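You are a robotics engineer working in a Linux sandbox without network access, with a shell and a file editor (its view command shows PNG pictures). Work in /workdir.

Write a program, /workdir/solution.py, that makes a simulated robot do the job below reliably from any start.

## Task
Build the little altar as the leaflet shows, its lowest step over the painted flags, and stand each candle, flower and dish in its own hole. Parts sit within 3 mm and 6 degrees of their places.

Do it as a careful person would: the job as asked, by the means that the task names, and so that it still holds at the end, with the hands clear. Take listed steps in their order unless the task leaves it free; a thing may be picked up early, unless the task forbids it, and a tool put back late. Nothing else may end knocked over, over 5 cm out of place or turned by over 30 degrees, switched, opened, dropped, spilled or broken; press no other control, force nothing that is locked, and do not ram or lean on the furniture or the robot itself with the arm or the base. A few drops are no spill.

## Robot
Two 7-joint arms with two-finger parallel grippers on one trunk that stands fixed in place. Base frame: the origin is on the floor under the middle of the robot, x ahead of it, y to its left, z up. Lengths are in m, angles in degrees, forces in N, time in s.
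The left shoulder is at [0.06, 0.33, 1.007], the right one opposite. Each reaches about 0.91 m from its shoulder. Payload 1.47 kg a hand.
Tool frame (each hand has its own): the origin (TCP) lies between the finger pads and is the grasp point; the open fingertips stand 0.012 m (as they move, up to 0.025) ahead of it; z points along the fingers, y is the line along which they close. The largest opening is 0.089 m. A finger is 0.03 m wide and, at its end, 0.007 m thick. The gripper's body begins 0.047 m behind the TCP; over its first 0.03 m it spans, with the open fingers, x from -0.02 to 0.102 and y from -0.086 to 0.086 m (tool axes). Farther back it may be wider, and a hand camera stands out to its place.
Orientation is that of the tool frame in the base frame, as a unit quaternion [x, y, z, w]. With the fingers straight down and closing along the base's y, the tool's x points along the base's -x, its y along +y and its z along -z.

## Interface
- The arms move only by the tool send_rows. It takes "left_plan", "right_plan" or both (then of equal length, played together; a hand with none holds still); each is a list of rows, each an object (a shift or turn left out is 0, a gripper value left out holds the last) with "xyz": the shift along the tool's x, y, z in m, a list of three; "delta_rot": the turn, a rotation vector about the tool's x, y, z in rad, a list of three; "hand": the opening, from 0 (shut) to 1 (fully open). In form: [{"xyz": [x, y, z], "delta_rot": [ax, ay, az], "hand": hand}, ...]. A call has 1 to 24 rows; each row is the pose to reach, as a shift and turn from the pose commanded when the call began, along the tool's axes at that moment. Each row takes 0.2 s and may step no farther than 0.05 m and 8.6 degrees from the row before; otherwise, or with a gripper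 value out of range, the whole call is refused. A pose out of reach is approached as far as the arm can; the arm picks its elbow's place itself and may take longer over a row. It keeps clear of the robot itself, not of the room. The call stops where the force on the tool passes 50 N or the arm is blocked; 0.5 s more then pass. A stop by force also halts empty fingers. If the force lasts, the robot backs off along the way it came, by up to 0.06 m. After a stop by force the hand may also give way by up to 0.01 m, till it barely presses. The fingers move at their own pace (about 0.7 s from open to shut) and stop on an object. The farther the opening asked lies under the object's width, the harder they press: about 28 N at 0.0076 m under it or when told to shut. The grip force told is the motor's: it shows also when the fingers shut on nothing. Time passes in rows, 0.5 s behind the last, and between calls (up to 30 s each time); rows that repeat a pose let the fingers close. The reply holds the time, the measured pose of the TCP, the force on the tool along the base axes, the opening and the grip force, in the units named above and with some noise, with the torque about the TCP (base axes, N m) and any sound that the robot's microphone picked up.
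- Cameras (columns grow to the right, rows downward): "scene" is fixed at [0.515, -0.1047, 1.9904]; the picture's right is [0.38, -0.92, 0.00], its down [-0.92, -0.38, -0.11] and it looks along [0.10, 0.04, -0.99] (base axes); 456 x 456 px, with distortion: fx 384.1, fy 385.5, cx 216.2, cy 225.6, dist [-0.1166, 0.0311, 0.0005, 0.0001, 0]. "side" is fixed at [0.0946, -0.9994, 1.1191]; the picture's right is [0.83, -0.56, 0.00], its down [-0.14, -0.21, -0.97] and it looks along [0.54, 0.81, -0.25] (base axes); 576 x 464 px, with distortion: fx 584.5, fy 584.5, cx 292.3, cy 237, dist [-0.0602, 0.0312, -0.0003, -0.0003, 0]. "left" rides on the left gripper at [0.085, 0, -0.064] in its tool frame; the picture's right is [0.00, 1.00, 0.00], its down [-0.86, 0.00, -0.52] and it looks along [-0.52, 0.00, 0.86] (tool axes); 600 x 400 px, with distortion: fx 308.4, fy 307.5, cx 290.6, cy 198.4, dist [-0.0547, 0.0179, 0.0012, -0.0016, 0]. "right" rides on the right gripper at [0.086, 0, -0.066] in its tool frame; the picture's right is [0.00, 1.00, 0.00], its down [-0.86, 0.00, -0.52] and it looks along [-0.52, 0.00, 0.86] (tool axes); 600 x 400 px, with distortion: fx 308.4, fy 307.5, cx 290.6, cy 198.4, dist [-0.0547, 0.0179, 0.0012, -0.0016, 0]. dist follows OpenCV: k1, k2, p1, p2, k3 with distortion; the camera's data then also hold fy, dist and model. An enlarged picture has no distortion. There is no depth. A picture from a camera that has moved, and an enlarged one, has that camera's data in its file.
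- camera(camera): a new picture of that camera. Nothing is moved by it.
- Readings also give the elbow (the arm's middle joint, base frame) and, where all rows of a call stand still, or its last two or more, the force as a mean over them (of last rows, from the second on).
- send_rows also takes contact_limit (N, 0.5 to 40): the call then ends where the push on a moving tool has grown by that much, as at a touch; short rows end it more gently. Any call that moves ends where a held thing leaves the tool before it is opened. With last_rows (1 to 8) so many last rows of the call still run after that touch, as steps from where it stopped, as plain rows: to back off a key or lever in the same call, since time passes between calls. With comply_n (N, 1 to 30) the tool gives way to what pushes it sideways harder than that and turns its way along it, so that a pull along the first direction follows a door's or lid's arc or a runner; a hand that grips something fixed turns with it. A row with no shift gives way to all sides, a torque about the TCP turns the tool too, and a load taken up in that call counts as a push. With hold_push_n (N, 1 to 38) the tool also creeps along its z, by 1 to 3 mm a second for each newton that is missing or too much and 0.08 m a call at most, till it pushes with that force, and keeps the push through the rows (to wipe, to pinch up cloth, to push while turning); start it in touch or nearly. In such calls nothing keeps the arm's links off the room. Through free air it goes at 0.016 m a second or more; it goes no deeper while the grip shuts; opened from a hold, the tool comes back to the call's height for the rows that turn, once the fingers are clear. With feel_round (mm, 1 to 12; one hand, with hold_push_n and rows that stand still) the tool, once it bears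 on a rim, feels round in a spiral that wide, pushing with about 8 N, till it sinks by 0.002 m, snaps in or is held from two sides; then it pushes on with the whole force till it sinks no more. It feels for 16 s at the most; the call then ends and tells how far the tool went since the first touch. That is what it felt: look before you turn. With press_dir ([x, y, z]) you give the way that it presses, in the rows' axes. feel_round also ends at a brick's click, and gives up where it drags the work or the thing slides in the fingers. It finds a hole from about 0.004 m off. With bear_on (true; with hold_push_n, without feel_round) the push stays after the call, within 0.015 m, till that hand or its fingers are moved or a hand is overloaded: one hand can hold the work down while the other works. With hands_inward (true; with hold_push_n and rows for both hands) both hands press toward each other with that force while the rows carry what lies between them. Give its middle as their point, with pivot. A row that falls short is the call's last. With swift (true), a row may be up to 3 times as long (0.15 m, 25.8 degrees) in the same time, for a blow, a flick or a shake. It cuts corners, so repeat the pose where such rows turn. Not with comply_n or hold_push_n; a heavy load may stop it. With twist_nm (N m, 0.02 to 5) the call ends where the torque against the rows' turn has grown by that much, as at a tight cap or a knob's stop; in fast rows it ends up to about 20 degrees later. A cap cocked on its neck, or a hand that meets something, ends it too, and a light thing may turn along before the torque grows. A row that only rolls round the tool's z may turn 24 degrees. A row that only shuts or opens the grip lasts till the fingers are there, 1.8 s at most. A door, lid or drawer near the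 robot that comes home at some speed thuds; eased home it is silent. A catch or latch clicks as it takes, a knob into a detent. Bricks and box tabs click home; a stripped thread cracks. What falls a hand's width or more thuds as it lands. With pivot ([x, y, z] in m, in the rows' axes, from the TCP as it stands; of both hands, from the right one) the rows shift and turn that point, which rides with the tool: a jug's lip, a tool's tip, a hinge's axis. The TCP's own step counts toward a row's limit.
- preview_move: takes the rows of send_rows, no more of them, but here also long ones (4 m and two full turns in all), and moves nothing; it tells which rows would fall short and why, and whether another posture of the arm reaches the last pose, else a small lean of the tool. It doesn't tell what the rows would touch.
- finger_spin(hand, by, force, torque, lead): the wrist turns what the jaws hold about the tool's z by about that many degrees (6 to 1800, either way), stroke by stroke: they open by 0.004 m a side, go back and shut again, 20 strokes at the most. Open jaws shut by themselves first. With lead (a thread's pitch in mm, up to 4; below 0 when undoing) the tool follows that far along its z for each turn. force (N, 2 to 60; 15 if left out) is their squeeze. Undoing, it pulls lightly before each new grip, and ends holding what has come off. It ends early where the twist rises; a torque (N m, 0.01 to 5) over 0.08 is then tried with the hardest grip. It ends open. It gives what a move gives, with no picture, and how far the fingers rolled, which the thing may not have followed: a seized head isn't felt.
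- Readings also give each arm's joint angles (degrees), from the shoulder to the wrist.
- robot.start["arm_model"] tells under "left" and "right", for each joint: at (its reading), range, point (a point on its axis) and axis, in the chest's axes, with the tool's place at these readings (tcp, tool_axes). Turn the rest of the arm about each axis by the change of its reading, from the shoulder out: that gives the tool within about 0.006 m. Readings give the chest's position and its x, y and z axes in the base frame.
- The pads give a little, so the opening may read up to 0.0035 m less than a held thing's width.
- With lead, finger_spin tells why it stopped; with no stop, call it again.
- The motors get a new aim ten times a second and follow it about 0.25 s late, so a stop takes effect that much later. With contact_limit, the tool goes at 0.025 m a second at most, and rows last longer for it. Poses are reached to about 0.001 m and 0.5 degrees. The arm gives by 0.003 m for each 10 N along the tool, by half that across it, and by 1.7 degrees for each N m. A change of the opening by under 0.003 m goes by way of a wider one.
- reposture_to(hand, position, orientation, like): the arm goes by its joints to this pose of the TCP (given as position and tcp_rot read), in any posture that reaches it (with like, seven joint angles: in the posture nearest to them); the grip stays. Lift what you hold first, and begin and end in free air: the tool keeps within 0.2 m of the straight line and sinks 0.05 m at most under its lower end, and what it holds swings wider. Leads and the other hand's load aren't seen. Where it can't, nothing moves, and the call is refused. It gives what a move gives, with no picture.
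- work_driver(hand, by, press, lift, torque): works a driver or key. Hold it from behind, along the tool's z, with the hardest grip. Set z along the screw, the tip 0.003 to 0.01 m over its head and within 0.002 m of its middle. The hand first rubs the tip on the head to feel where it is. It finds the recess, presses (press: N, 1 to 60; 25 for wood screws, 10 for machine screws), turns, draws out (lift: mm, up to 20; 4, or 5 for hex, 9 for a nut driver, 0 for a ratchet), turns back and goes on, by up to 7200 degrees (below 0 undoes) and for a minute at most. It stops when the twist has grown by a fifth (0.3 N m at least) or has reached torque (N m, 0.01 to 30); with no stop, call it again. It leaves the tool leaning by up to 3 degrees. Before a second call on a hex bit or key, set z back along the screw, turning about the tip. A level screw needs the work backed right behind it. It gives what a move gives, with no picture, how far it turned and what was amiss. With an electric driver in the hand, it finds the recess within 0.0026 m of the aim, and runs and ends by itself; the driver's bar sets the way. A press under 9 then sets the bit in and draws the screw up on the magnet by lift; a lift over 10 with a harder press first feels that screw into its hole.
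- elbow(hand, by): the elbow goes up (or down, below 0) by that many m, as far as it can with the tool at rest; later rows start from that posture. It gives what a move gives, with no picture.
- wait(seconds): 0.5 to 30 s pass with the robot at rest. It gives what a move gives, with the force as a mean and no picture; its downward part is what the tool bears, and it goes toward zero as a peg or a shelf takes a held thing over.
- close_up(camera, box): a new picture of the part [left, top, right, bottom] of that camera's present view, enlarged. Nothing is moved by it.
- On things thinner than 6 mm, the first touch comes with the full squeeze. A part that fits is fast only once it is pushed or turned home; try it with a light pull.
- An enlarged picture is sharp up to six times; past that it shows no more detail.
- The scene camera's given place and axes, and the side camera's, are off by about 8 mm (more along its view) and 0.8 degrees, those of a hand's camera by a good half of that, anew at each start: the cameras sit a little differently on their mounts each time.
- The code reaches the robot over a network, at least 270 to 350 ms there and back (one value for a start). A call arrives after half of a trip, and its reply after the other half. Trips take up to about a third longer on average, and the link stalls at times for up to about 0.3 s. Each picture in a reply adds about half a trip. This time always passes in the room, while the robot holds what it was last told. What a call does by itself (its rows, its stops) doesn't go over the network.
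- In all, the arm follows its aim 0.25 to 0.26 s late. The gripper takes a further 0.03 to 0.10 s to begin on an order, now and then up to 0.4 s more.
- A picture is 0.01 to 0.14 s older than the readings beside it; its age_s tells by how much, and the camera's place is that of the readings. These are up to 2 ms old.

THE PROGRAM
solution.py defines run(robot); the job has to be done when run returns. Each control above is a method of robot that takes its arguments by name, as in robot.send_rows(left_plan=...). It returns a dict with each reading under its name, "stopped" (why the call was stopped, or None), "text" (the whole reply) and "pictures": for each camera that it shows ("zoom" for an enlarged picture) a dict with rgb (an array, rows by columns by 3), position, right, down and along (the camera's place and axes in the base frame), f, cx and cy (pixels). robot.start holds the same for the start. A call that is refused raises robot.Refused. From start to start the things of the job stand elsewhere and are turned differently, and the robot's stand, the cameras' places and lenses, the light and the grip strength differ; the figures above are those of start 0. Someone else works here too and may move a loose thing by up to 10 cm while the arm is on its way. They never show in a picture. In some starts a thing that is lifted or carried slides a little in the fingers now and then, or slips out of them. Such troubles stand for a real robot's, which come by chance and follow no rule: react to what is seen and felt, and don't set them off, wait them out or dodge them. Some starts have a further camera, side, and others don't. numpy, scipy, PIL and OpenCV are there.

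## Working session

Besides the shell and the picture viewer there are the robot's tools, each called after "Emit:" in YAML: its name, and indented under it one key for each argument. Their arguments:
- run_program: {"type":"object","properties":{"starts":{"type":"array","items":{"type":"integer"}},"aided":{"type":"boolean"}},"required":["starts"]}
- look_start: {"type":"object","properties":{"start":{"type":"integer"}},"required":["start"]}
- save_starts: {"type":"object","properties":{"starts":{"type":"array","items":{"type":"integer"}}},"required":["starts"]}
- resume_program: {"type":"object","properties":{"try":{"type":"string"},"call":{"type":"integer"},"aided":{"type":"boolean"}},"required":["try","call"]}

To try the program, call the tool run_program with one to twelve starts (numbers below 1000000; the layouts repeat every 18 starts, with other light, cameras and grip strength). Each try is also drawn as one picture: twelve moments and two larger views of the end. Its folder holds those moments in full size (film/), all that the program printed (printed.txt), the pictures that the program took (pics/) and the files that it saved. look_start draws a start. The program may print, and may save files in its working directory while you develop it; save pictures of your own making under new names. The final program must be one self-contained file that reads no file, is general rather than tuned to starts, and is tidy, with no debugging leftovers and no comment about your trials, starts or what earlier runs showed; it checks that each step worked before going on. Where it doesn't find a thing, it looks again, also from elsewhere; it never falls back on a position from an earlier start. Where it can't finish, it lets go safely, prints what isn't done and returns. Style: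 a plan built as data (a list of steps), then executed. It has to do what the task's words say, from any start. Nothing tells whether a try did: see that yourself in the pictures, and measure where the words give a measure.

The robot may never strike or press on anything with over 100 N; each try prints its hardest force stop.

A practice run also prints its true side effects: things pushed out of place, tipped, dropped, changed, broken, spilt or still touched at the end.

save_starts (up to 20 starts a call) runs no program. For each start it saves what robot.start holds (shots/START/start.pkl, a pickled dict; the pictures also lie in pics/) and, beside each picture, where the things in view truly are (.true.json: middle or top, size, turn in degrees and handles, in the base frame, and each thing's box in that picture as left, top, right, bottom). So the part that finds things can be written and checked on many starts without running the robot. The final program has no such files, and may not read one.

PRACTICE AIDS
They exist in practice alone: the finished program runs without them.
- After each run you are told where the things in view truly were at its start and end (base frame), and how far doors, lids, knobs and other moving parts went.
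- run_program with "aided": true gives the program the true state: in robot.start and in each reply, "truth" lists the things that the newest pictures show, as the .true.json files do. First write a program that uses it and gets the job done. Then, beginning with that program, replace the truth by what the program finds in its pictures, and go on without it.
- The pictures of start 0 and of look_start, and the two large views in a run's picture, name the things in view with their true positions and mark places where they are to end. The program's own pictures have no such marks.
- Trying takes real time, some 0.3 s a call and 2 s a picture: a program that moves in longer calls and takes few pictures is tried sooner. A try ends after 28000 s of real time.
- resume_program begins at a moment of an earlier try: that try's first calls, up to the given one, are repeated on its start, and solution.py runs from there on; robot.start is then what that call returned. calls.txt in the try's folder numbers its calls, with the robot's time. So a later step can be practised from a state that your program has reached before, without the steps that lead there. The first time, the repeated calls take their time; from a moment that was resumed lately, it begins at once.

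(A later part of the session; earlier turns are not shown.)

Emit:
run_program:
  starts: [1,2,3,4,6,7,8,9,10,13]
  aided: true

```text
start 1: the program ran to its end; ended at 1142 s after 473 calls; force stops 0; side effects: none; picture: runs/011_start1/film.png
truly, at the start (base frame, m): altar base middle [0.795, -0.028, 0.751], turned -90.0 degrees; stepped side middle [0.845, -0.272, 0.8], turned -90.0 degrees; stepped side middle [0.845, -0.328, 0.8], turned -90.0 degrees; altar step middle [0.74, 0.163, 0.756], turned 1.0 degrees; altar step middle [0.74, 0.347, 0.756], turned 0.0 degrees; altar step middle [0.72, 0.257, 0.756], turned 5.0 degrees; wooden cross middle [0.695, -0.32, 0.799], turned -90.0 degrees; arch post middle [0.645, -0.27, 0.791], turned -90.0 degrees; potted marigold middle [0.695, -0.27, 0.772], turned -90.0 degrees; altar candle middle [0.645, -0.32, 0.773], turned -90.0 degrees; altar candle middle [0.595, -0.32, 0.773], turned -90.0 degrees; gourd bowl middle [0.597, 0.074, 0.753], turned -109.0 degrees; arch post middle [0.645, -0.37, 0.791], turned -90.0 degrees; potted marigold middle [0.695, -0.37, 0.772], turned -90.0 degrees; altar candle middle [0.595, -0.27, 0.773], turned -90.0 degrees; altar candle middle [0.595, -0.37, 0.773], turned -90.0 degrees
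truly, at the end (base frame, m): altar base middle [0.627, -0.059, 0.751], turned -91.0 degrees; stepped side middle [0.625, -0.159, 0.802], turned -91.0 degrees; stepped side middle [0.628, 0.041, 0.802], turned -91.0 degrees; altar step middle [0.566, -0.058, 0.796], turned -91.0 degrees; altar step middle [0.626, -0.06, 0.826], turned -91.0 degrees; altar step middle [0.687, -0.06, 0.856], turned -91.0 degrees; wooden cross middle [0.687, -0.06, 0.903], turned -91.0 degrees; arch post middle [0.685, -0.178, 0.895], turned -75.0 degrees; potted marigold middle [0.688, 0.0, 0.877], turned -62.0 degrees; altar candle middle [0.625, -0.132, 0.847], turned 0.0 degrees; altar candle middle [0.626, -0.084, 0.847], turned 51.0 degrees; gourd bowl middle [0.566, -0.127, 0.807], turned -152.0 degrees; arch post middle [0.689, 0.058, 0.895], turned -43.0 degrees; potted marigold middle [0.686, -0.12, 0.877], turned -82.0 degrees; altar candle middle [0.627, 0.012, 0.847], turned -31.0 degrees; altar candle middle [0.626, -0.036, 0.847], turned 14.0 degrees
The altar is built.

start 2: the program ran to its end; ended at 1146 s after 473 calls; force stops 0; side effects: none; picture: runs/011_start2/film.png
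truly, at the start (base frame, m): altar base middle [0.796, -0.053, 0.751], turned -103.0 degrees; stepped side middle [0.845, -0.272, 0.8], turned -90.0 degrees; stepped side middle [0.845, -0.328, 0.8], turned -90.0 degrees; altar step middle [0.742, 0.174, 0.756], turned -3.0 degrees; altar step middle [0.683, 0.344, 0.754], turned 2.0 degrees; altar step middle [0.779, 0.26, 0.756], turned 1.0 degrees; wooden cross middle [0.695, -0.32, 0.799], turned -90.0 degrees; arch post middle [0.645, -0.27, 0.791], turned -90.0 degrees; potted marigold middle [0.695, -0.27, 0.772], turned -90.0 degrees; altar candle middle [0.645, -0.32, 0.773], turned -90.0 degrees; altar candle middle [0.595, -0.32, 0.773], turned -90.0 degrees; gourd bowl middle [0.562, 0.067, 0.753], turned -83.0 degrees; arch post middle [0.645, -0.37, 0.791], turned -90.0 degrees; potted marigold middle [0.695, -0.37, 0.772], turned -90.0 degrees; altar candle middle [0.595, -0.27, 0.773], turned -90.0 degrees; altar candle middle [0.595, -0.37, 0.773], turned -90.0 degrees
truly, at the end (base frame, m): altar base middle [0.627, -0.069, 0.751], turned -91.0 degrees; stepped side middle [0.625, -0.169, 0.802], turned -91.0 degrees; stepped side middle [0.629, 0.031, 0.802], turned -91.0 degrees; altar step middle [0.567, -0.069, 0.796], turned -91.0 degrees; altar step middle [0.626, -0.069, 0.826], turned -91.0 degrees; altar step middle [0.686, -0.07, 0.856], turned -91.0 degrees; wooden cross middle [0.686, -0.069, 0.903], turned -91.0 degrees; arch post middle [0.689, 0.049, 0.895], turned -88.0 degrees; potted marigold middle [0.686, -0.13, 0.877], turned -108.0 degrees; altar candle middle [0.625, -0.14, 0.847], turned 36.0 degrees; altar candle middle [0.626, -0.092, 0.847], turned 45.0 degrees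; gourd bowl middle [0.565, -0.137, 0.807], turned -126.0 degrees; arch post middle [0.685, -0.188, 0.895], turned -75.0 degrees; potted marigold middle [0.688, -0.01, 0.877], turned -32.0 degrees; altar candle middle [0.628, 0.004, 0.847], turned -27.0 degrees; altar candle middle [0.627, -0.044, 0.847], turned 13.0 degrees
The altar is built.

start 3: the program ran to its end; ended at 1192 s after 499 calls; force stops 0; side effects: none; picture: runs/011_start3/film.png
truly, at the start (base frame, m): altar base middle [0.79, -0.061, 0.751], turned -92.0 degrees; stepped side middle [0.845, -0.272, 0.8], turned -90.0 degrees; stepped side middle [0.845, -0.328, 0.8], turned -90.0 degrees; altar step middle [0.737, 0.144, 0.756], turned -1.0 degrees; altar step middle [0.703, 0.343, 0.756], turned 1.0 degrees; altar step middle [0.706, 0.246, 0.756], turned 1.0 degrees; wooden cross middle [0.695, -0.32, 0.799], turned -90.0 degrees; arch post middle [0.645, -0.27, 0.791], turned -90.0 degrees; potted marigold middle [0.695, -0.27, 0.772], turned -90.0 degrees; altar candle middle [0.645, -0.32, 0.773], turned -90.0 degrees; altar candle middle [0.595, -0.32, 0.773], turned -90.0 degrees; gourd bowl middle [0.64, 0.061, 0.753], turned -90.0 degrees; arch post middle [0.645, -0.37, 0.791], turned -90.0 degrees; potted marigold middle [0.695, -0.37, 0.772], turned -90.0 degrees; altar candle middle [0.595, -0.27, 0.773], turned -90.0 degrees; altar candle middle [0.595, -0.37, 0.773], turned -90.0 degrees
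truly, at the end (base frame, m): altar base middle [0.629, -0.081, 0.751], turned -91.0 degrees; stepped side middle [0.63, 0.019, 0.802], turned -91.0 degrees; stepped side middle [0.627, -0.181, 0.802], turned -91.0 degrees; altar step middle [0.569, -0.081, 0.796], turned -91.0 degrees; altar step middle [0.629, -0.081, 0.826], turned -91.0 degrees; altar step middle [0.689, -0.082, 0.856], turned -91.0 degrees; wooden cross middle [0.689, -0.082, 0.903], turned -91.0 degrees; arch post middle [0.687, -0.2, 0.895], turned -86.0 degrees; potted marigold middle [0.688, -0.142, 0.877], turned -120.0 degrees; altar candle middle [0.63, -0.01, 0.847], turned 55.0 degrees; altar candle middle [0.628, -0.105, 0.847], turned -18.0 degrees; gourd bowl middle [0.569, -0.149, 0.807], turned -126.0 degrees; arch post middle [0.69, 0.036, 0.895], turned -63.0 degrees; potted marigold middle [0.689, -0.022, 0.877], turned -32.0 degrees; altar candle middle [0.628, -0.153, 0.847], turned 153.0 degrees; altar candle middle [0.629, -0.057, 0.847], turned 11.0 degrees
The altar is built.

start 4: the program ran to its end; ended at 452 s after 198 calls; force stops 0; side effects: altar pink is still touched; picture: runs/011_start4/film.png
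truly, at the start (base frame, m): altar base middle [0.756, -0.061, 0.751], turned -86.0 degrees; stepped side middle [0.845, -0.272, 0.8], turned -90.0 degrees; stepped side middle [0.845, -0.328, 0.8], turned -90.0 degrees; altar step middle [0.7, 0.156, 0.756], turned -1.0 degrees; altar step middle [0.74, 0.347, 0.756], turned 0.0 degrees; altar step middle [0.723, 0.254, 0.756], turned 3.0 degrees; wooden cross middle [0.695, -0.32, 0.799], turned -90.0 degrees; arch post middle [0.645, -0.27, 0.791], turned -90.0 degrees; potted marigold middle [0.695, -0.27, 0.772], turned -90.0 degrees; altar candle middle [0.645, -0.32, 0.773], turned -90.0 degrees; altar candle middle [0.595, -0.32, 0.773], turned -90.0 degrees; gourd bowl middle [0.558, 0.063, 0.753], turned -84.0 degrees; arch post middle [0.645, -0.37, 0.791], turned -90.0 degrees; potted marigold middle [0.695, -0.37, 0.772], turned -90.0 degrees; altar candle middle [0.595, -0.27, 0.773], turned -90.0 degrees; altar candle middle [0.595, -0.37, 0.773], turned -90.0 degrees
truly, at the end (base frame, m): altar base middle [0.627, -0.06, 0.751], turned -91.0 degrees; stepped side middle [0.629, 0.04, 0.802], turned -91.0 degrees; stepped side middle [0.626, -0.16, 0.802], turned -91.0 degrees; altar step middle [0.567, -0.06, 0.796], turned -91.0 degrees; altar step middle [0.628, -0.059, 0.826], turned -91.0 degrees; altar step middle [0.688, -0.06, 0.878], turned -91.0 degrees; wooden cross middle [0.695, -0.32, 0.799], turned -90.0 degrees; arch post middle [0.645, -0.27, 0.791], turned -90.0 degrees; potted marigold middle [0.695, -0.27, 0.772], turned -90.0 degrees; altar candle middle [0.645, -0.32, 0.773], turned -90.0 degrees; altar candle middle [0.595, -0.32, 0.773], turned -90.0 degrees; gourd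 bowl middle [0.568, 0.436, 0.753], turned -47.0 degrees; arch post middle [0.645, -0.37, 0.791], turned -90.0 degrees; potted marigold middle [0.695, -0.37, 0.772], turned -90.0 degrees; altar candle middle [0.595, -0.27, 0.773], turned -90.0 degrees; altar candle middle [0.595, -0.37, 0.773], turned -90.0 degrees
Not done from here on: mount pink step at (60, 0, 112)

start 6: the program ran to its end; ended at 1135 s after 478 calls; force stops 0; side effects: none; picture: runs/011_start6/film.png
truly, at the start (base frame, m): altar base middle [0.796, -0.059, 0.751], turned -74.0 degrees; stepped side middle [0.845, -0.272, 0.8], turned -90.0 degrees; stepped side middle [0.845, -0.328, 0.8], turned -90.0 degrees; altar step middle [0.755, 0.159, 0.756], turned 0.0 degrees; altar step middle [0.74, 0.347, 0.756], turned 0.0 degrees; altar step middle [0.778, 0.248, 0.756], turned -4.0 degrees; wooden cross middle [0.695, -0.32, 0.799], turned -90.0 degrees; arch post middle [0.645, -0.27, 0.791], turned -90.0 degrees; potted marigold middle [0.695, -0.27, 0.772], turned -90.0 degrees; altar candle middle [0.645, -0.32, 0.773], turned -90.0 degrees; altar candle middle [0.595, -0.32, 0.773], turned -90.0 degrees; gourd bowl middle [0.593, 0.06, 0.753], turned -71.0 degrees; arch post middle [0.645, -0.37, 0.791], turned -90.0 degrees; potted marigold middle [0.695, -0.37, 0.772], turned -90.0 degrees; altar candle middle [0.595, -0.27, 0.773], turned -90.0 degrees; altar candle middle [0.595, -0.37, 0.773], turned -90.0 degrees
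truly, at the end (base frame, m): altar base middle [0.626, -0.059, 0.751], turned -91.0 degrees; stepped side middle [0.627, 0.041, 0.802], turned -91.0 degrees; stepped side middle [0.625, -0.159, 0.802], turned -91.0 degrees; altar step middle [0.566, -0.058, 0.796], turned -91.0 degrees; altar step middle [0.626, -0.059, 0.826], turned -91.0 degrees; altar step middle [0.686, -0.059, 0.856], turned -91.0 degrees; wooden cross middle [0.686, -0.059, 0.903], turned -90.0 degrees; arch post middle [0.688, 0.059, 0.895], turned -89.0 degrees; potted marigold middle [0.685, -0.119, 0.877], turned -76.0 degrees; altar candle middle [0.625, -0.131, 0.847], turned 5.0 degrees; altar candle middle [0.626, -0.083, 0.847], turned 51.0 degrees; gourd bowl middle [0.565, -0.127, 0.807], turned -100.0 degrees; arch post middle [0.685, -0.177, 0.895], turned -77.0 degrees; potted marigold middle [0.687, 0.001, 0.877], turned -31.0 degrees; altar candle middle [0.628, 0.013, 0.847], turned -31.0 degrees; altar candle middle [0.627, -0.035, 0.847], turned 11.0 degrees
The altar is built.

start 7: the program ran to its end; ended at 445 s after 193 calls; force stops 0; side effects: none; picture: runs/011_start7/film.png
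truly, at the start (base frame, m): altar base middle [0.745, -0.062, 0.751], turned -92.0 degrees; stepped side middle [0.845, -0.272, 0.8], turned -90.0 degrees; stepped side middle [0.845, -0.328, 0.8], turned -90.0 degrees; altar step middle [0.744, 0.166, 0.756], turned 5.0 degrees; altar step middle [0.705, 0.368, 0.756], turned -1.0 degrees; altar step middle [0.755, 0.258, 0.756], turned 0.0 degrees; wooden cross middle [0.695, -0.32, 0.799], turned -90.0 degrees; arch post middle [0.645, -0.27, 0.791], turned -90.0 degrees; potted marigold middle [0.695, -0.27, 0.772], turned -90.0 degrees; altar candle middle [0.645, -0.32, 0.773], turned -90.0 degrees; altar candle middle [0.595, -0.32, 0.773], turned -90.0 degrees; gourd bowl middle [0.574, 0.074, 0.753], turned -88.0 degrees; arch post middle [0.645, -0.37, 0.791], turned -90.0 degrees; potted marigold middle [0.695, -0.37, 0.772], turned -90.0 degrees; altar candle middle [0.595, -0.27, 0.773], turned -90.0 degrees; altar candle middle [0.595, -0.37, 0.773], turned -90.0 degrees
truly, at the end (base frame, m): altar base middle [0.632, -0.06, 0.751], turned -91.0 degrees; stepped side middle [0.634, 0.04, 0.802], turned -91.0 degrees; stepped side middle [0.63, -0.16, 0.802], turned -91.0 degrees; altar step middle [0.572, -0.059, 0.796], turned -91.0 degrees; altar step middle [0.632, -0.06, 0.826], turned -91.0 degrees; altar step middle [0.755, 0.256, 0.756], turned 1.0 degrees; wooden cross middle [0.695, -0.32, 0.799], turned -90.0 degrees; arch post middle [0.645, -0.27, 0.791], turned -90.0 degrees; potted marigold middle [0.695, -0.27, 0.772], turned -90.0 degrees; altar candle middle [0.645, -0.32, 0.773], turned -90.0 degrees; altar candle middle [0.595, -0.32, 0.773], turned -90.0 degrees; gourd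 bowl middle [0.568, 0.46, 0.753], turned -42.0 degrees; arch post middle [0.645, -0.37, 0.791], turned -90.0 degrees; potted marigold middle [0.695, -0.37, 0.772], turned -90.0 degrees; altar candle middle [0.595, -0.27, 0.773], turned -90.0 degrees; altar candle middle [0.595, -0.37, 0.773], turned -90.0 degrees
Not done from here on: mount pink step at (60, 0, 112)

start 8: the program ran to its end; ended at 1185 s after 486 calls; force stops 0; side effects: none; picture: runs/011_start8/film.png
truly, at the start (base frame, m): altar base middle [0.742, -0.051, 0.751], turned -92.0 degrees; stepped side middle [0.845, -0.272, 0.8], turned -90.0 degrees; stepped side middle [0.845, -0.328, 0.8], turned -90.0 degrees; altar step middle [0.719, 0.174, 0.756], turned 2.0 degrees; altar step middle [0.758, 0.364, 0.756], turned -1.0 degrees; altar step middle [0.686, 0.281, 0.756], turned 1.0 degrees; wooden cross middle [0.695, -0.32, 0.799], turned -90.0 degrees; arch post middle [0.645, -0.27, 0.791], turned -90.0 degrees; potted marigold middle [0.695, -0.27, 0.772], turned -90.0 degrees; altar candle middle [0.645, -0.32, 0.773], turned -90.0 degrees; altar candle middle [0.595, -0.32, 0.773], turned -90.0 degrees; gourd bowl middle [0.576, 0.095, 0.753], turned -76.0 degrees; arch post middle [0.645, -0.37, 0.791], turned -90.0 degrees; potted marigold middle [0.695, -0.37, 0.772], turned -90.0 degrees; altar candle middle [0.595, -0.27, 0.773], turned -90.0 degrees; altar candle middle [0.595, -0.37, 0.773], turned -90.0 degrees
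truly, at the end (base frame, m): altar base middle [0.626, -0.05, 0.751], turned -91.0 degrees; stepped side middle [0.629, 0.05, 0.802], turned -91.0 degrees; stepped side middle [0.625, -0.15, 0.802], turned -91.0 degrees; altar step middle [0.567, -0.049, 0.796], turned -91.0 degrees; altar step middle [0.627, -0.049, 0.826], turned -91.0 degrees; altar step middle [0.687, -0.051, 0.856], turned -91.0 degrees; wooden cross middle [0.687, -0.052, 0.903], turned -91.0 degrees; arch post middle [0.685, -0.17, 0.895], turned -78.0 degrees; potted marigold middle [0.685, -0.111, 0.877], turned -76.0 degrees; altar candle middle [0.626, -0.121, 0.847], turned 9.0 degrees; altar candle middle [0.627, -0.073, 0.847], turned 56.0 degrees; gourd bowl middle [0.566, -0.116, 0.807], turned -120.0 degrees; arch post middle [0.69, 0.067, 0.895], turned -28.0 degrees; potted marigold middle [0.688, 0.009, 0.877], turned -31.0 degrees; altar candle middle [0.629, 0.023, 0.847], turned -17.0 degrees; altar candle middle [0.628, -0.025, 0.847], turned 13.0 degrees
The altar is built.

start 9: the program ran to its end; ended at 1052 s after 441 calls; force stops 0; side effects: altar blue1 is still touched; picture: runs/011_start9/film.png
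truly, at the start (base frame, m): altar base middle [0.79, -0.072, 0.751], turned -94.0 degrees; stepped side middle [0.845, -0.272, 0.8], turned -90.0 degrees; stepped side middle [0.845, -0.328, 0.8], turned -90.0 degrees; altar step middle [0.685, 0.164, 0.754], turned -2.0 degrees; altar step middle [0.737, 0.369, 0.756], turned 1.0 degrees; altar step middle [0.702, 0.254, 0.756], turned -4.0 degrees; wooden cross middle [0.695, -0.32, 0.799], turned -90.0 degrees; arch post middle [0.645, -0.27, 0.791], turned -90.0 degrees; potted marigold middle [0.695, -0.27, 0.772], turned -90.0 degrees; altar candle middle [0.645, -0.32, 0.773], turned -90.0 degrees; altar candle middle [0.595, -0.32, 0.773], turned -90.0 degrees; gourd bowl middle [0.601, 0.089, 0.753], turned -76.0 degrees; arch post middle [0.645, -0.37, 0.791], turned -90.0 degrees; potted marigold middle [0.695, -0.37, 0.772], turned -90.0 degrees; altar candle middle [0.595, -0.27, 0.773], turned -90.0 degrees; altar candle middle [0.595, -0.37, 0.773], turned -90.0 degrees
truly, at the end (base frame, m): altar base middle [0.645, -0.063, 0.751], turned -90.0 degrees; stepped side middle [0.645, 0.037, 0.803], turned -90.0 degrees; stepped side middle [0.646, -0.163, 0.803], turned -90.0 degrees; altar step middle [0.585, -0.063, 0.797], turned -90.0 degrees; altar step middle [0.645, -0.063, 0.827], turned -90.0 degrees; altar step middle [0.706, -0.063, 0.856], turned -90.0 degrees; wooden cross middle [0.707, -0.063, 0.903], turned -90.0 degrees; arch post middle [0.707, -0.18, 0.895], turned -78.0 degrees; potted marigold middle [0.707, -0.122, 0.877], turned -78.0 degrees; altar candle middle [0.645, -0.32, 0.773], turned -90.0 degrees; altar candle middle [0.65, -0.084, 0.848], turned 72.0 degrees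; gourd bowl middle [0.571, 0.447, 0.753], turned -34.0 degrees; arch post middle [0.585, 0.14, 0.748], turned -76.0 degrees; potted marigold middle [0.706, -0.003, 0.877], turned -25.0 degrees; altar candle middle [0.645, 0.009, 0.848], turned -15.0 degrees; altar candle middle [0.645, -0.038, 0.848], turned 16.0 degrees
Not done from here on: mount blue candle at (0, -24, 90)

start 10: the program ran to its end; ended at 1169 s after 489 calls; force stops 0; side effects: none; picture: runs/011_start10/film.png
truly, at the start (base frame, m): altar base middle [0.785, -0.04, 0.751], turned -75.0 degrees; stepped side middle [0.845, -0.272, 0.8], turned -90.0 degrees; stepped side middle [0.845, -0.328, 0.8], turned -90.0 degrees; altar step middle [0.74, 0.173, 0.756], turned 0.0 degrees; altar step middle [0.745, 0.373, 0.756], turned 0.0 degrees; altar step middle [0.705, 0.267, 0.756], turned -2.0 degrees; wooden cross middle [0.695, -0.32, 0.799], turned -90.0 degrees; arch post middle [0.645, -0.27, 0.791], turned -90.0 degrees; potted marigold middle [0.695, -0.27, 0.772], turned -90.0 degrees; altar candle middle [0.645, -0.32, 0.773], turned -90.0 degrees; altar candle middle [0.595, -0.32, 0.773], turned -90.0 degrees; gourd bowl middle [0.568, 0.025, 0.753], turned -85.0 degrees; arch post middle [0.645, -0.37, 0.791], turned -90.0 degrees; potted marigold middle [0.695, -0.37, 0.772], turned -90.0 degrees; altar candle middle [0.595, -0.27, 0.773], turned -90.0 degrees; altar candle middle [0.595, -0.37, 0.773], turned -90.0 degrees
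truly, at the end (base frame, m): altar base middle [0.628, -0.072, 0.751], turned -91.0 degrees; stepped side middle [0.626, -0.172, 0.802], turned -91.0 degrees; stepped side middle [0.629, 0.028, 0.802], turned -91.0 degrees; altar step middle [0.567, -0.071, 0.796], turned -91.0 degrees; altar step middle [0.627, -0.072, 0.826], turned -91.0 degrees; altar step middle [0.687, -0.073, 0.856], turned -91.0 degrees; wooden cross middle [0.687, -0.074, 0.903], turned -91.0 degrees; arch post middle [0.689, 0.044, 0.895], turned -84.0 degrees; potted marigold middle [0.687, -0.134, 0.877], turned -105.0 degrees; altar candle middle [0.626, -0.144, 0.847], turned -30.0 degrees; altar candle middle [0.627, -0.096, 0.847], turned 45.0 degrees; gourd bowl middle [0.565, -0.14, 0.807], turned -110.0 degrees; arch post middle [0.685, -0.192, 0.895], turned -76.0 degrees; potted marigold middle [0.688, -0.013, 0.877], turned -30.0 degrees; altar candle middle [0.629, 0.0, 0.847], turned -28.0 degrees; altar candle middle [0.628, -0.048, 0.847], turned 15.0 degrees
The altar is built.

start 13: the program ran to its end; ended at 1164 s after 490 calls; force stops 0; side effects: none; picture: runs/011_start13/film.png
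truly, at the start (base frame, m): altar base middle [0.759, -0.037, 0.751], turned -90.0 degrees; stepped side middle [0.845, -0.272, 0.8], turned -90.0 degrees; stepped side middle [0.845, -0.328, 0.8], turned -90.0 degrees; altar step middle [0.702, 0.164, 0.756], turned 4.0 degrees; altar step middle [0.737, 0.391, 0.754], turned 5.0 degrees; altar step middle [0.701, 0.266, 0.756], turned 0.0 degrees; wooden cross middle [0.695, -0.32, 0.799], turned -90.0 degrees; arch post middle [0.645, -0.27, 0.791], turned -90.0 degrees; potted marigold middle [0.695, -0.27, 0.772], turned -90.0 degrees; altar candle middle [0.645, -0.32, 0.773], turned -90.0 degrees; altar candle middle [0.595, -0.32, 0.773], turned -90.0 degrees; gourd bowl middle [0.61, 0.059, 0.753], turned -83.0 degrees; arch post middle [0.645, -0.37, 0.791], turned -90.0 degrees; potted marigold middle [0.695, -0.37, 0.772], turned -90.0 degrees; altar candle middle [0.595, -0.27, 0.773], turned -90.0 degrees; altar candle middle [0.595, -0.37, 0.773], turned -90.0 degrees
truly, at the end (base frame, m): altar base middle [0.625, -0.059, 0.751], turned -91.0 degrees; stepped side middle [0.626, 0.041, 0.802], turned -91.0 degrees; stepped side middle [0.623, -0.159, 0.802], turned -91.0 degrees; altar step middle [0.564, -0.058, 0.796], turned -91.0 degrees; altar step middle [0.624, -0.059, 0.826], turned -91.0 degrees; altar step middle [0.684, -0.06, 0.856], turned -91.0 degrees; wooden cross middle [0.684, -0.06, 0.903], turned -91.0 degrees; arch post middle [0.687, -0.178, 0.896], turned -86.0 degrees; potted marigold middle [0.683, -0.12, 0.877], turned -113.0 degrees; altar candle middle [0.624, -0.131, 0.847], turned 6.0 degrees; altar candle middle [0.624, -0.082, 0.847], turned 45.0 degrees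; gourd bowl middle [0.569, 0.46, 0.753], turned -41.0 degrees; arch post middle [0.69, 0.058, 0.896], turned -35.0 degrees; potted marigold middle [0.685, 0.0, 0.877], turned -31.0 degrees; altar candle middle [0.626, 0.013, 0.847], turned -20.0 degrees; altar candle middle [0.625, -0.035, 0.847], turned 15.0 degrees
Not done from here on: mount red pot at (-60, 0, 60)
```

```bash
cd /workdir; ls; ls runs | tail -30; wc -l src/*.py dev/*.py; cat build.sh
```

```text
__pycache__
build.sh
dev
montage.py
pics
runs
shots
solution.py
src
start0
v
003_start0
004_start0
005_start0
006_start0
007_start0
008_start0
009_start0
009_start12
009_start17
009_start2
009_start21
009_start33
009_start5
009_start52
009_start67
009_start9
010_start0
010_start21
010_start5
010_start52
011_start1
011_start10
011_start13
011_start2
011_start3
011_start4
011_start6
011_start7
011_start8
011_start9
    73 src/a_geom.py
   176 src/b_shapes.py
   247 src/c_fit.py
   206 src/d_find.py
   160 src/e_arms.py
   202 src/f_plan.py
   181 src/g_world.py
   170 src/h_sight.py
   223 src/i_job.py
    50 dev/ba.py
    18 dev/e1.py
    33 dev/e2.py
    16 dev/e3.py
    34 dev/e4.py
    47 dev/e5.py
    11 dev/e6.py
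     7 dev/ed.py
     8 dev/env.py
   158 dev/fake.py
    40 dev/hooks.py
    18 dev/reach.py
    36 dev/replay.py
     6 dev/t1.py
    14 dev/t10.py
    27 dev/t11.py
    16 dev/t2.py
    44 dev/t3.py
     9 dev/t4.py
    30 dev/t5.py
    13 dev/t6.py
    14 dev/t7.py
    18 dev/t8.py
    16 dev/t9.py
    20 dev/tsurvey.py
    29 dev/util.py
     6 dev/v1.py
    12 dev/v2.py
    10 dev/v3.py
    55 dev/vis.py
   104 dev/x_core.py
  2557 total
#!/bin/bash
# ./build.sh dev|final
cd /workdir
if [ "$1" = final ]; then cat src/[a-z]_*.py | grep -v '# DEV$' > solution.py
else cat src/[a-z]_*.py dev/hooks.py > solution.py; fi
python3 -m py_compile solution.py && wc -l solution.py
```

```bash
cd /workdir; cat src/i_job.py
```

```text
# ---------------------------------------------------------------- building

class Builder(Sight):
    """Carries out the steps of the plan."""

    def take(self, part, target):
        """Looks at a part from just above and shuts the fingers on it, ready to bring it to target."""
        for _ in range(4):
            transfer = plan_transfer(part, target(), self.obstacles(part))
            if transfer is None:
                raise Trouble(f"no way to hold the {part.kind} is within reach")
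            hand, before = transfer.hand, part.pose
            note("take", part.kind, hand, round(transfer.cost, 1), describe(hand, transfer.pick), describe(hand, transfer.place))  # DEV
            over = transfer.pick @ pose(None, (0, 0, -0.05))
            self.travel(hand, self.obstacles().cleared(shifted(over, 0.02 * UP), transfer.grasp.wide), transfer.grasp.wide)
            self.arms.call("wait", seconds=0.5)
            views = [self.shoot(hand, part.cloud, 0.04)]
            if not (self.refit_altar(views) if part in self.altar else self.refit(part, views)):
                keep("lost", views, self.parts)  # DEV
                self.find_again(self.base if part in self.altar else part)
            elif alike(part, part.pose, before, 3 * MM):
                break
        else:
            raise Trouble(f"the {part.kind} isn't where it seems to be")
        transfer.pick = nearest_alike(part.kind, part.pose, before) @ inverse(before) @ transfer.pick
        self.travel(hand, transfer.pick, transfer.grasp.wide)
        width = self.arms.grip(hand, 0)
        note("grip", width, self.arms.state[hand + "_contact_force"], change(self.arms.tool(hand), transfer.pick))  # DEV
        if abs(width - transfer.grasp.width) > 3.5 * MM:
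            self.arms.grip(hand, transfer.grasp.wide)
            raise Trouble(f"the fingers shut to {width / MM:.0f} mm on the {part.kind}")
        self.transfer = transfer
        return transfer

    def lift(self, transfer):
        hand, part = transfer.hand, transfer.part
        self.held[hand] = part, inverse(transfer.pick) @ part.pose
        part.sunk, part.shaded = False, True
        self.move(hand, [shifted(self.arms.aims[hand], (DEPTH[part.kind] + 0.012) * UP)], 4 * MM, contact_limit=20)

    def holding(self, target):
        """The tool's pose with which the held part is at target."""
        part, in_hand = self.held[self.transfer.hand]
        return nearest_alike(part.kind, target, self.transfer.place @ in_hand) @ inverse(in_hand)

    def lower(self, hand, seated, limit):
        """Goes straight down, to a touch; tells how far over its seat the held part stays."""
        self.arms.move(hand, [shifted(seated, -4 * MM * UP)], 2 * MM, contact_limit=limit)
        self.follow()
        note("lower", change(self.arms.tool(hand), seated), self.arms.state[hand + "_contact_force"], self.arms.state["stopped"])  # DEV
        return self.arms.tool(hand)[2, 3] - seated[2, 3]

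    def feel(self, hand, seated):
        """Feels round for the hole with the held part; tells how far over its seat it stays."""
        aim = self.arms.aims[hand]
        self.arms.play(hand, [aim] * 4, hold_push_n=8, feel_round=3, press_dir=(-aim[2, :3]).tolist())
        self.follow()
        note("feel", change(self.arms.tool(hand), seated), self.arms.state["text"].split("\n")[-1])  # DEV
        return self.arms.tool(hand)[2, 3] - seated[2, 3]

    def release(self, hand):
        """Opens the fingers a little and draws them up till they are clear."""
        self.held.pop(hand, None)
        opening = self.arms.grip(hand, self.arms.opening(hand) + 9 * MM)
        self.move(hand, [self.obstacles().cleared(shifted(self.arms.aims[hand], 0.02 * UP), opening)], 8 * MM)

    def mount(self, slot):
        """Puts a part into its slot, and checks that it sits there."""
        if not self.held:
            fitting = [part for part in self.loose if (part.colour, part.kind) == (slot.colour, slot.kind)]
            plans = [plan_transfer(part, self.seat(slot), self.obstacles(part)) for part in fitting]
            if not any(plans):
                raise Trouble("no part for it is within reach")
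            self.lift(self.take(min(filter(None, plans), key=lambda plan: plan.cost).part, lambda: self.seat(slot)))
        hand, part, depth = self.transfer.hand, self.transfer.part, DEPTH[slot.kind]
        self.travel(hand, shifted(self.holding(self.seat(slot)), (depth + 0.014) * UP))
        probes = np.vstack([part.cloud, apply(self.seat(slot), part.shape.cloud)])
        probes = probes[probes[:, 2] > self.seat(slot)[2, 3] - MM][::9]
        watched = self.watch(hand, self.seat(slot)[:3, 3] + 0.02 * UP, probes)
        note("watch", watched, describe(OTHER[hand], self.arms.tool(OTHER[hand])))  # DEV
        for attempt in range(4):
            self.arms.call("wait", seconds=0.5)
            if not self.gauge(hand, slot, watched):
                raise Trouble("the part and its seat aren't both in sight")
            seated = self.holding(self.seat(slot))
            self.move(hand, [shifted(seated, (depth + up) * UP) for up in (0.013, 0.005)], 6 * MM, 2.0)
            gap = self.lower(hand, seated, 5)
            if gap > depth - 2 * MM and attempt:
                gap = self.feel(hand, seated)
            if 1.5 * MM < gap < depth - 2 * MM:
                gap = self.lower(hand, seated, 10)
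            if gap < 0.45 * depth:
                break
            self.move(hand, [shifted(seated, (depth + 0.012) * UP)], 5 * MM)
        else:
            raise Trouble("the part won't go in")
        part.pose, part.sunk, part.shaded = nearest_alike(part.kind, self.seat(slot), part.pose), True, False
        self.release(hand)
        self.arms.call("wait", seconds=0.5)
        points = np.vstack([part.cloud, patch(part.pose[:3, 3], 0.035)])
        seen, shift, degrees = self.misfit(part, slot, [self.shoot(name, points) for name in (hand, OTHER[hand])[:1 + watched]])
        if shift > 2.5 or degrees > 5:
            part.pose = seen.pose
            raise Trouble(f"the part sits {shift:.1f} mm and {degrees:.1f} degrees off")
        part.pose = nearest_alike(part.kind, self.seat(slot), part.pose)
        self.mounted[slot] = part

    def base_goal(self):
        """Where both hands reach all over the base: square at the table's near edge, with room at its sides."""
        room = self.table.room([part for part in self.loose if part.kind not in ("bowl", "pot")])
        options = []
        for y in np.arange(-0.16, 0.1, 0.005):
            column = self.table.ground[:, self.table.index(np.array([0, y]))[1]]
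            edge = self.table.cells[column.argmax(), 0, 0]
            T = nearest_alike("base", pose(None, (edge + 0.112, y, self.table.height)), self.base.pose)
            beside = apply(T, self.base.shape.cloud[np.abs(self.base.shape.cloud[:, 0]) < 0.085])
            options.append((abs(y + 0.06) + 3 * max(0, 0.03 - room[self.table.index(beside)].min()), T))
        return min(options, key=lambda option: option[0])[1]

    def park(self, part, swept):
        """Sets a part down on a free spot outside the swept cells."""
        table = self.table
        free = ((table.room(self.others(part)) > 0.06) & (table.distance(swept) > 0.06)
                & (table.distance(~table.ground) > 0.05) & (table.cells[..., 0] < 0.72))
        spots = table.cells[::3, ::3][free[::3, ::3]]
        spots = spots[np.argsort(np.linalg.norm(spots - part.pose[:2, 3], axis=1) + spots[:, 0])]
        obstacles, plans = self.obstacles(part), []
        while len(spots) and len(plans) < 4:
            target = pose(None, (*spots[0], table.height + DEPTH[part.kind]))
            plans.append((plan_transfer(part, target, obstacles), target))
            spots = spots[np.linalg.norm(spots - spots[0], axis=1) > 0.06]
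        plans = [(plan.cost + 8 * np.linalg.norm(T[:3, 3] - part.pose[:3, 3]), T) for plan, T in plans if plan]
        if not plans:
            raise Trouble(f"there is no room for the {part.kind}")
        target = min(plans, key=lambda plan: plan[0])[1]
        note("park", part.kind, target[:2, 3])  # DEV
        self.lift(self.take(part, lambda: target))
        self.set_down(target)

    def set_down(self, target):
        hand, part = self.transfer.hand, self.transfer.part
        seated = self.holding(target)
        self.travel(hand, shifted(seated, 0.012 * UP))
        self.lower(hand, seated, 4)
        part.pose, part.sunk, part.shaded = target, True, False
        self.release(hand)

    def draw_base(self, _=None):
        """Slides the base within reach by its first side, after setting aside the dishes in its way."""
        goal, handle = self.base_goal(), self.altar[1]
        note("goal", goal[:3, 3], change(goal, self.base.pose))  # DEV
        for _ in range(3):
            error = difference(goal, self.base.pose)
            if np.linalg.norm(error[:2]) < 9 * MM and abs(error[5]) < 3 * DEG:
                return
            skins = [apply(moved(self.base.pose, share * error), self.base.shape.skin) for share in np.linspace(0, 1, 12)]
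            swept = self.table.near(skins, 4 * MM)
            distance = self.table.distance(swept)
            for part in self.loose:
                if part.kind in ("bowl", "pot") and distance[self.table.index(part.cloud)].min() < 0.02:
                    self.park(part, swept)
            transfer = self.take(handle, lambda: goal @ inverse(self.base.pose) @ handle.pose)
            hand, change_of_pose = transfer.hand, goal @ inverse(self.base.pose)
            start = self.arms.aims[hand]
            stopped = self.arms.move(hand, [change_of_pose @ start], 5 * MM, 1.0, contact_limit=20)
            reached = self.arms.tool(hand) @ inverse(start) @ self.base.pose
            reached = pose(about("z", heading(reached)), (*reached[:2, 3], self.base.pose[2, 3]))
            self.altar_body([self.base]).move(difference(reached, self.base.pose))
            note("drawn", stopped, change(reached, goal))  # DEV
            self.release(hand)
            if not self.refit_altar(self.look_round(hand, self.base.middle, 2, 0.17), 15 * MM):
                self.find_again(self.base)
        raise Trouble("the base doesn't come near")

    def finish(self, _=None):
        for hand in HANDS:
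            self.go_home(hand)


# ---------------------------------------------------------------- the job

PLAN = [
    ("survey",),
    ("mount", Slot("wood", "side", (0, -100, 22))),
    ("draw_base",),
    ("mount", Slot("wood", "side", (0, 100, 22))),
    ("mount", Slot("purple", "purple step", (-60, 0, 52))),
    ("mount", Slot("orange", "orange step", (0, 0, 82))),
    ("mount", Slot("pink", "pink step", (60, 0, 112))),
    ("mount", Slot("green", "cross", (60, 0, 120))),
    ("mount", Slot("yellow", "marigold", (60, 60, 120))),
    ("mount", Slot("yellow", "marigold", (60, -60, 120))),
    ("mount", Slot("wood", "post", (60, 118, 120))),
    ("mount", Slot("wood", "post", (60, -118, 120))),
    ("mount", Slot("green", "arch", (60, 0, 190))),
    ("mount", Slot("white", "candle", (0, 72, 90))),
    ("mount", Slot("blue", "candle", (0, 24, 90))),
    ("mount", Slot("blue", "candle", (0, -24, 90))),
    ("mount", Slot("white", "candle", (0, -72, 90))),
    ("mount", Slot("cream", "bowl", (-60, 68, 60))),
    ("mount", Slot("red", "pot", (-60, 0, 60))),
    ("mount", Slot("cream", "bowl", (-60, -68, 60))),
    ("finish",),
]


def run(robot):
    robot = recorded(robot)  # DEV
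    builder = Builder(robot)
    for action, *arguments in PLAN:
        note("==", action, *arguments)  # DEV
        for _ in range(3):
            try:
                getattr(builder, action)(*arguments)
                break
            except Trouble as trouble:
                note("TROUBLE", trouble)  # DEV
        else:
            print("Not done from here on:", action, *arguments)
            return
    print("The altar is built.")
```

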